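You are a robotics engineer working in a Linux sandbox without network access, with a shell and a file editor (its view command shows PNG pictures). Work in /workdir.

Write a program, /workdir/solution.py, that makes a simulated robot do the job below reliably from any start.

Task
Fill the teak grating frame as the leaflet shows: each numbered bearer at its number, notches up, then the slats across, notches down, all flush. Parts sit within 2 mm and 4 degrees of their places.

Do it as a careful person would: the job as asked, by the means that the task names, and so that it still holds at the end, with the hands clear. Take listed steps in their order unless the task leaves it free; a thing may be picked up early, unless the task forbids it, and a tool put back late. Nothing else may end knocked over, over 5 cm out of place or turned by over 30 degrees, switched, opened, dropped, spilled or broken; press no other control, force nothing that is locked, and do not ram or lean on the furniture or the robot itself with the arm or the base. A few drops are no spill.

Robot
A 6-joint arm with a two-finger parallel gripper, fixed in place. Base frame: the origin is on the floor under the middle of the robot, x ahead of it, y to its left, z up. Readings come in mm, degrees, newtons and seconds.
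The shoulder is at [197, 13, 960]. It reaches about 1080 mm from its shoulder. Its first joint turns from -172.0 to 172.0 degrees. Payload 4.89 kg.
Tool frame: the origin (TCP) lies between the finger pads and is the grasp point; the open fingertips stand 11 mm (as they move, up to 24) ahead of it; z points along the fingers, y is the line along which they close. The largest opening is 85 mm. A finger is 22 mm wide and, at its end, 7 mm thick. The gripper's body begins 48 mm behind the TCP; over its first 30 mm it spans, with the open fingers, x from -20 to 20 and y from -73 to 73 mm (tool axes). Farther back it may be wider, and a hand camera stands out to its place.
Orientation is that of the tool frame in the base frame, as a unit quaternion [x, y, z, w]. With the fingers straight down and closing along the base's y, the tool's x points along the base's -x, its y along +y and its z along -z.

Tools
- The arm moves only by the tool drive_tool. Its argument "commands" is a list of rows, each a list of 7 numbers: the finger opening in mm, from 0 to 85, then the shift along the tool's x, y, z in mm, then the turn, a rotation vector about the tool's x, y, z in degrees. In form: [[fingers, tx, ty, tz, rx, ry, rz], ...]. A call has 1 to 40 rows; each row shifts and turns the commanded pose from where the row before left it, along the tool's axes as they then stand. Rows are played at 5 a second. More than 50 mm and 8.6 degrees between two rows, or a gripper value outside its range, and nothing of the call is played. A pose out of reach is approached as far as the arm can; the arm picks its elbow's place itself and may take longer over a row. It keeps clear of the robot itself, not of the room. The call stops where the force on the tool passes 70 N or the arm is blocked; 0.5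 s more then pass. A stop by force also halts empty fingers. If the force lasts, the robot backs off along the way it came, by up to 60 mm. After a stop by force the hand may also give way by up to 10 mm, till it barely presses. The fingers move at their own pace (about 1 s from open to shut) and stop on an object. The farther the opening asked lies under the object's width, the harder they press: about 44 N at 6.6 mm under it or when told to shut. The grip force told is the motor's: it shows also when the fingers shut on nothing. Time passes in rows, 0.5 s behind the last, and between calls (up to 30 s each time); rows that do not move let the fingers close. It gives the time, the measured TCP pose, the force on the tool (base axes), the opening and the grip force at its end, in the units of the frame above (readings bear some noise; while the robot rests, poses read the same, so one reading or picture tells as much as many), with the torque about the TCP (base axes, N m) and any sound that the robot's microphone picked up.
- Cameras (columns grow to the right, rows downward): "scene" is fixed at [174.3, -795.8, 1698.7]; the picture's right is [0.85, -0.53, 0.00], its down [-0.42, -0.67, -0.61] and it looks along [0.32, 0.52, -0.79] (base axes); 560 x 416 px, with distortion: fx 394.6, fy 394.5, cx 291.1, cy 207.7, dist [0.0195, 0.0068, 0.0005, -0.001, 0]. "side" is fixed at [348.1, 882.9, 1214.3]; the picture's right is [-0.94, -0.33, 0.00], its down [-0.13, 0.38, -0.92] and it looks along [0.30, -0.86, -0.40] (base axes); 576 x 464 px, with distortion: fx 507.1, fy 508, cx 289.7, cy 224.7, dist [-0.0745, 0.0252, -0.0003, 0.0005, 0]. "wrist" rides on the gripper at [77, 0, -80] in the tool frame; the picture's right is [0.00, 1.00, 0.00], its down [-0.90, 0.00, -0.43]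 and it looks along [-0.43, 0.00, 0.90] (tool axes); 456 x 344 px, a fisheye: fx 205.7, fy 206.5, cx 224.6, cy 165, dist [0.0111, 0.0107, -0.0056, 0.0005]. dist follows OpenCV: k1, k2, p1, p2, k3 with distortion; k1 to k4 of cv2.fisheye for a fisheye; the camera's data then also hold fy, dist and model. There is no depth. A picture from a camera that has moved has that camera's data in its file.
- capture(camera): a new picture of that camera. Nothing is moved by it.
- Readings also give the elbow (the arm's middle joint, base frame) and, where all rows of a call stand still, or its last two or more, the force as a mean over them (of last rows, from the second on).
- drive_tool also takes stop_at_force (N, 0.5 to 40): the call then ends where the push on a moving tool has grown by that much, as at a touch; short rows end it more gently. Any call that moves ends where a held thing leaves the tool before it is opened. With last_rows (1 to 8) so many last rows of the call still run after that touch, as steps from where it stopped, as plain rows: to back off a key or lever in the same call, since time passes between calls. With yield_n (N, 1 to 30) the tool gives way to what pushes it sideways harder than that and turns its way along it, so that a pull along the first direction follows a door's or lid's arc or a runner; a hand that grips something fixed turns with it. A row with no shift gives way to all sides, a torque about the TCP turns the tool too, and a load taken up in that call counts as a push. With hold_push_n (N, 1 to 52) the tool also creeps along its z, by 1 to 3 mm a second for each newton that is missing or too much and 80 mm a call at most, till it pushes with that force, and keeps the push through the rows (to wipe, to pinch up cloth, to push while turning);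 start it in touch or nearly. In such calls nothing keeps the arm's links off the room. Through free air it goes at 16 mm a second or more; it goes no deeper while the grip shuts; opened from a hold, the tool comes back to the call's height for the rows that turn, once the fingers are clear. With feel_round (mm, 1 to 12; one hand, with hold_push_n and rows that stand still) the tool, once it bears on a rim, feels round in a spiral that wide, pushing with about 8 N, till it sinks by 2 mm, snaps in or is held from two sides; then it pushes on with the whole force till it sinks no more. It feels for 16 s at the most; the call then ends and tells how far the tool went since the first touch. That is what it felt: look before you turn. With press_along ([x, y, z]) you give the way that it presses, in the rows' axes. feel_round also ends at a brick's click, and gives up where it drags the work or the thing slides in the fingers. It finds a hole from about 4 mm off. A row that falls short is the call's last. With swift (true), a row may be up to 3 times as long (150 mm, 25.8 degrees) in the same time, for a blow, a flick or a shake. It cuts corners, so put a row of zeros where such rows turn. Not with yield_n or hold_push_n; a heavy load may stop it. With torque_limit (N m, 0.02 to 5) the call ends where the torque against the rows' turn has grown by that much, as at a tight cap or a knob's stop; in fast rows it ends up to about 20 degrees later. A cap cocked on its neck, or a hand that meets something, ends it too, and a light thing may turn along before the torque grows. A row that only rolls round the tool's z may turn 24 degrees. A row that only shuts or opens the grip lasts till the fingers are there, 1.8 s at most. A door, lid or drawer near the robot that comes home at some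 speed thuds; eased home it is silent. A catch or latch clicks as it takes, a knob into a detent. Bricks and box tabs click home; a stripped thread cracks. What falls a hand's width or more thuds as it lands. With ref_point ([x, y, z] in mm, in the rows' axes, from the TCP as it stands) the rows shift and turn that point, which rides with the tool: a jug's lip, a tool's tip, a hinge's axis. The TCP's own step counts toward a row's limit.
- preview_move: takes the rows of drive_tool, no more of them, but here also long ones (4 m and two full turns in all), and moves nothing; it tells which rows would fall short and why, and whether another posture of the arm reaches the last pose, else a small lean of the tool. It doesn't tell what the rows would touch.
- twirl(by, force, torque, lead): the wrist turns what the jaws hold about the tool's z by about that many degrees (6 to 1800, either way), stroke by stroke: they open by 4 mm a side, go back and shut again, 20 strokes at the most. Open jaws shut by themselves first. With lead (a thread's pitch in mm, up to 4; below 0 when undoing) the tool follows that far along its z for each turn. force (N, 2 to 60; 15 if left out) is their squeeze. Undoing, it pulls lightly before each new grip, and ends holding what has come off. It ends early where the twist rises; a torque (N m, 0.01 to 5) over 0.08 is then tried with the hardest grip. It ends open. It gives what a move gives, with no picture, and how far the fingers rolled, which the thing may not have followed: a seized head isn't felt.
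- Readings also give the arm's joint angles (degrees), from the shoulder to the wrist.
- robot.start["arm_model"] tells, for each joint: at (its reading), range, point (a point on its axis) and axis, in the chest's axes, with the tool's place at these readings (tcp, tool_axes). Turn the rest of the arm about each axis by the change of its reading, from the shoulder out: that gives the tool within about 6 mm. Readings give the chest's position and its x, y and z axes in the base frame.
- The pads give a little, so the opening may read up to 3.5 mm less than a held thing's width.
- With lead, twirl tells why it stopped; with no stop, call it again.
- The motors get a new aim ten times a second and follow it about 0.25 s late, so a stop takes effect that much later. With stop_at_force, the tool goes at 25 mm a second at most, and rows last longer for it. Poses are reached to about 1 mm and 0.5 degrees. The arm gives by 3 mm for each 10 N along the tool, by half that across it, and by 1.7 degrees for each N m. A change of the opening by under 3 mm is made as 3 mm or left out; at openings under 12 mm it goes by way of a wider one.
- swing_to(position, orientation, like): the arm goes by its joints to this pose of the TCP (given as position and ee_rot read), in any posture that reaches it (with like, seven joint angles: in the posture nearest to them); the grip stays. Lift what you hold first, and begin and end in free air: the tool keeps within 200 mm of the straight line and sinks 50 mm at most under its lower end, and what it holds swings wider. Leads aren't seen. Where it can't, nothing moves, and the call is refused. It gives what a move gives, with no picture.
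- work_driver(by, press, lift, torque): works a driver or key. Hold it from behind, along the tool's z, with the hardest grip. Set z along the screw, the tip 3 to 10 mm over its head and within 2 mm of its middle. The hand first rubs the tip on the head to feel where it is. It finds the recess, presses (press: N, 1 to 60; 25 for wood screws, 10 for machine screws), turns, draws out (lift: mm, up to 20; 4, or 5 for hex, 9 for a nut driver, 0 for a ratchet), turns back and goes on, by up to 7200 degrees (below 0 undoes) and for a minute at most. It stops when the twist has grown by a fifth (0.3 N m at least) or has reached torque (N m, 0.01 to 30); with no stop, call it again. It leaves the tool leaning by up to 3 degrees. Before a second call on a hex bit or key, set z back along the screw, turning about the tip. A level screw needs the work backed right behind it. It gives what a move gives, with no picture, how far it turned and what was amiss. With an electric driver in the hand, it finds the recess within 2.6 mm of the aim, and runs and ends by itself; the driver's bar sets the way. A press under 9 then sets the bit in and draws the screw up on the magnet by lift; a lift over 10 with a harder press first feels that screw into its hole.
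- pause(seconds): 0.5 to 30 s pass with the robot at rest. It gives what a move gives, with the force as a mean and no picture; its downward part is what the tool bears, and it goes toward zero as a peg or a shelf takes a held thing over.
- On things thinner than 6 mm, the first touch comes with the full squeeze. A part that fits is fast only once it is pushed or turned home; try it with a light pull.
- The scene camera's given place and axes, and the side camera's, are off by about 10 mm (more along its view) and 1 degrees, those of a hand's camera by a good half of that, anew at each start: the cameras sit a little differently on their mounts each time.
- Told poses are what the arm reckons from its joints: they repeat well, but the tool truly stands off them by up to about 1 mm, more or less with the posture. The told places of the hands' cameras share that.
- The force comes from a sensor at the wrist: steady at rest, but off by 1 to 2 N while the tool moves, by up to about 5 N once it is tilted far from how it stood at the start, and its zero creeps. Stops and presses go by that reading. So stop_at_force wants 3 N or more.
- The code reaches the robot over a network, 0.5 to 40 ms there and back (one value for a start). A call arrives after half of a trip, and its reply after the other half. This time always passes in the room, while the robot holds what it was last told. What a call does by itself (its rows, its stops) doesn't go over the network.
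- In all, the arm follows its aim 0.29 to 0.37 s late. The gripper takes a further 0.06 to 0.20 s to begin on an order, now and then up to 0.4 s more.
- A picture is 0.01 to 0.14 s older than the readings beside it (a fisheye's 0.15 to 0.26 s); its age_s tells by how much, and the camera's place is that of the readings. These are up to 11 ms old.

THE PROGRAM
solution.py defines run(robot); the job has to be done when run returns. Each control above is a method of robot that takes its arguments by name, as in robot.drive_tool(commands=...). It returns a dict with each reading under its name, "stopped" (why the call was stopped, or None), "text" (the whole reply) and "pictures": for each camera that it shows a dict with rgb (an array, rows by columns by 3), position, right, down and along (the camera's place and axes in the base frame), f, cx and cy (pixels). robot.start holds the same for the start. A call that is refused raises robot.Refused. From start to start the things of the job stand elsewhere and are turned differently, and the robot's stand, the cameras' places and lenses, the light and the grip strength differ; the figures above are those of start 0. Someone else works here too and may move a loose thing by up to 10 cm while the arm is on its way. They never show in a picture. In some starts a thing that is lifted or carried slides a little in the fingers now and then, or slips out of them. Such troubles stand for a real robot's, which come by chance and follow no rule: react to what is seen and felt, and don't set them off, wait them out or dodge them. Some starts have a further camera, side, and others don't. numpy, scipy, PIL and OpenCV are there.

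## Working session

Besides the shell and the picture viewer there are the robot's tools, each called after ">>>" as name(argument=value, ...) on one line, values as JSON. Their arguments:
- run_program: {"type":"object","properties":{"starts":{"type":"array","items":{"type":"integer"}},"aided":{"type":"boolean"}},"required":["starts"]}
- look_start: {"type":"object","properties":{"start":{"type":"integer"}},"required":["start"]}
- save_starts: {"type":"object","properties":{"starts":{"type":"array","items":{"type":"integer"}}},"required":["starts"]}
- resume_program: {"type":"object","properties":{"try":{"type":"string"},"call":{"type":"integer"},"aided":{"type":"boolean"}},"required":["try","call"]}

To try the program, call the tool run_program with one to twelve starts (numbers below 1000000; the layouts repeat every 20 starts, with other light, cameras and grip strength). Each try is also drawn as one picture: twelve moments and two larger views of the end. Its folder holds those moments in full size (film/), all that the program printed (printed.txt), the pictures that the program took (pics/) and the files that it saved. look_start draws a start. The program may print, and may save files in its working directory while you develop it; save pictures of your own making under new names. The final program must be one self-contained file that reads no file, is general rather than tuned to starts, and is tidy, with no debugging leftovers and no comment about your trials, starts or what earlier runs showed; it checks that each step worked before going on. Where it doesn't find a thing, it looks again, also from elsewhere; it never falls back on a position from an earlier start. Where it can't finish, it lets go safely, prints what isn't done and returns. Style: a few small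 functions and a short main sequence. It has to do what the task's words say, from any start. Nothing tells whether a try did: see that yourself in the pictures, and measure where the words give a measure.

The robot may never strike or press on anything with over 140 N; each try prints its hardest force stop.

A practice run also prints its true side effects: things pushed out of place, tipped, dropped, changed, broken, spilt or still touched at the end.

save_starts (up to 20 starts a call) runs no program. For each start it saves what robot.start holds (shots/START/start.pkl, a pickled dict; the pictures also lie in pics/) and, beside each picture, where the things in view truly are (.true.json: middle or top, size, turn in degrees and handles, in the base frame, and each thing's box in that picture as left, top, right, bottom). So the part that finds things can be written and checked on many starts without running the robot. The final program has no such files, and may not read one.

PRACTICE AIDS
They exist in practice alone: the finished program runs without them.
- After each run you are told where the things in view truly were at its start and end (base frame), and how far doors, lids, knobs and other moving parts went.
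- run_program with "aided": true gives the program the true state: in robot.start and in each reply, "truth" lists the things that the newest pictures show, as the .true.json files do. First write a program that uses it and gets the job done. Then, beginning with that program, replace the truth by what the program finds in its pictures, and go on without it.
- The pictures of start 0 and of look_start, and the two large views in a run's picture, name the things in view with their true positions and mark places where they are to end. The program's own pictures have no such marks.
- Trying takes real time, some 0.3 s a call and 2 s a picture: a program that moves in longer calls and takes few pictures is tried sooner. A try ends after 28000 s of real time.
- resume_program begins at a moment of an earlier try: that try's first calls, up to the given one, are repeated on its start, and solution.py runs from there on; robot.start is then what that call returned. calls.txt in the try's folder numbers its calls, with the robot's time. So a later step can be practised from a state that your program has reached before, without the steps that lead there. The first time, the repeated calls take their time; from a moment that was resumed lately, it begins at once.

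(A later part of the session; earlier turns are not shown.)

View /workdir/v/ends.png

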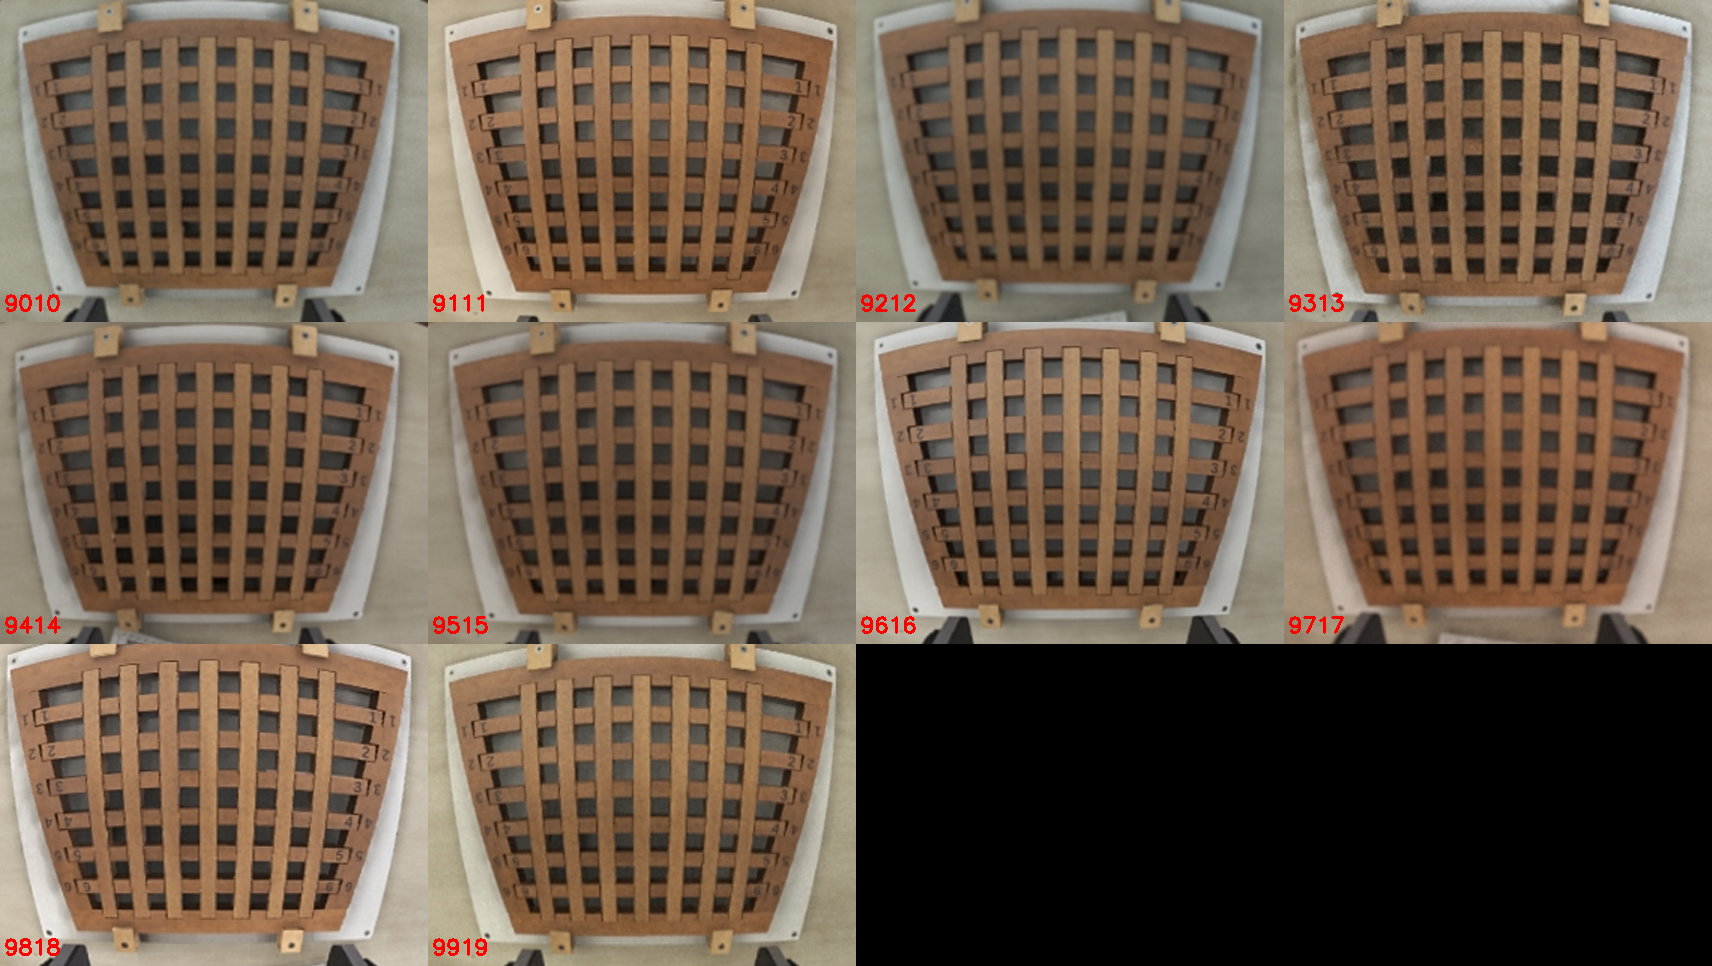

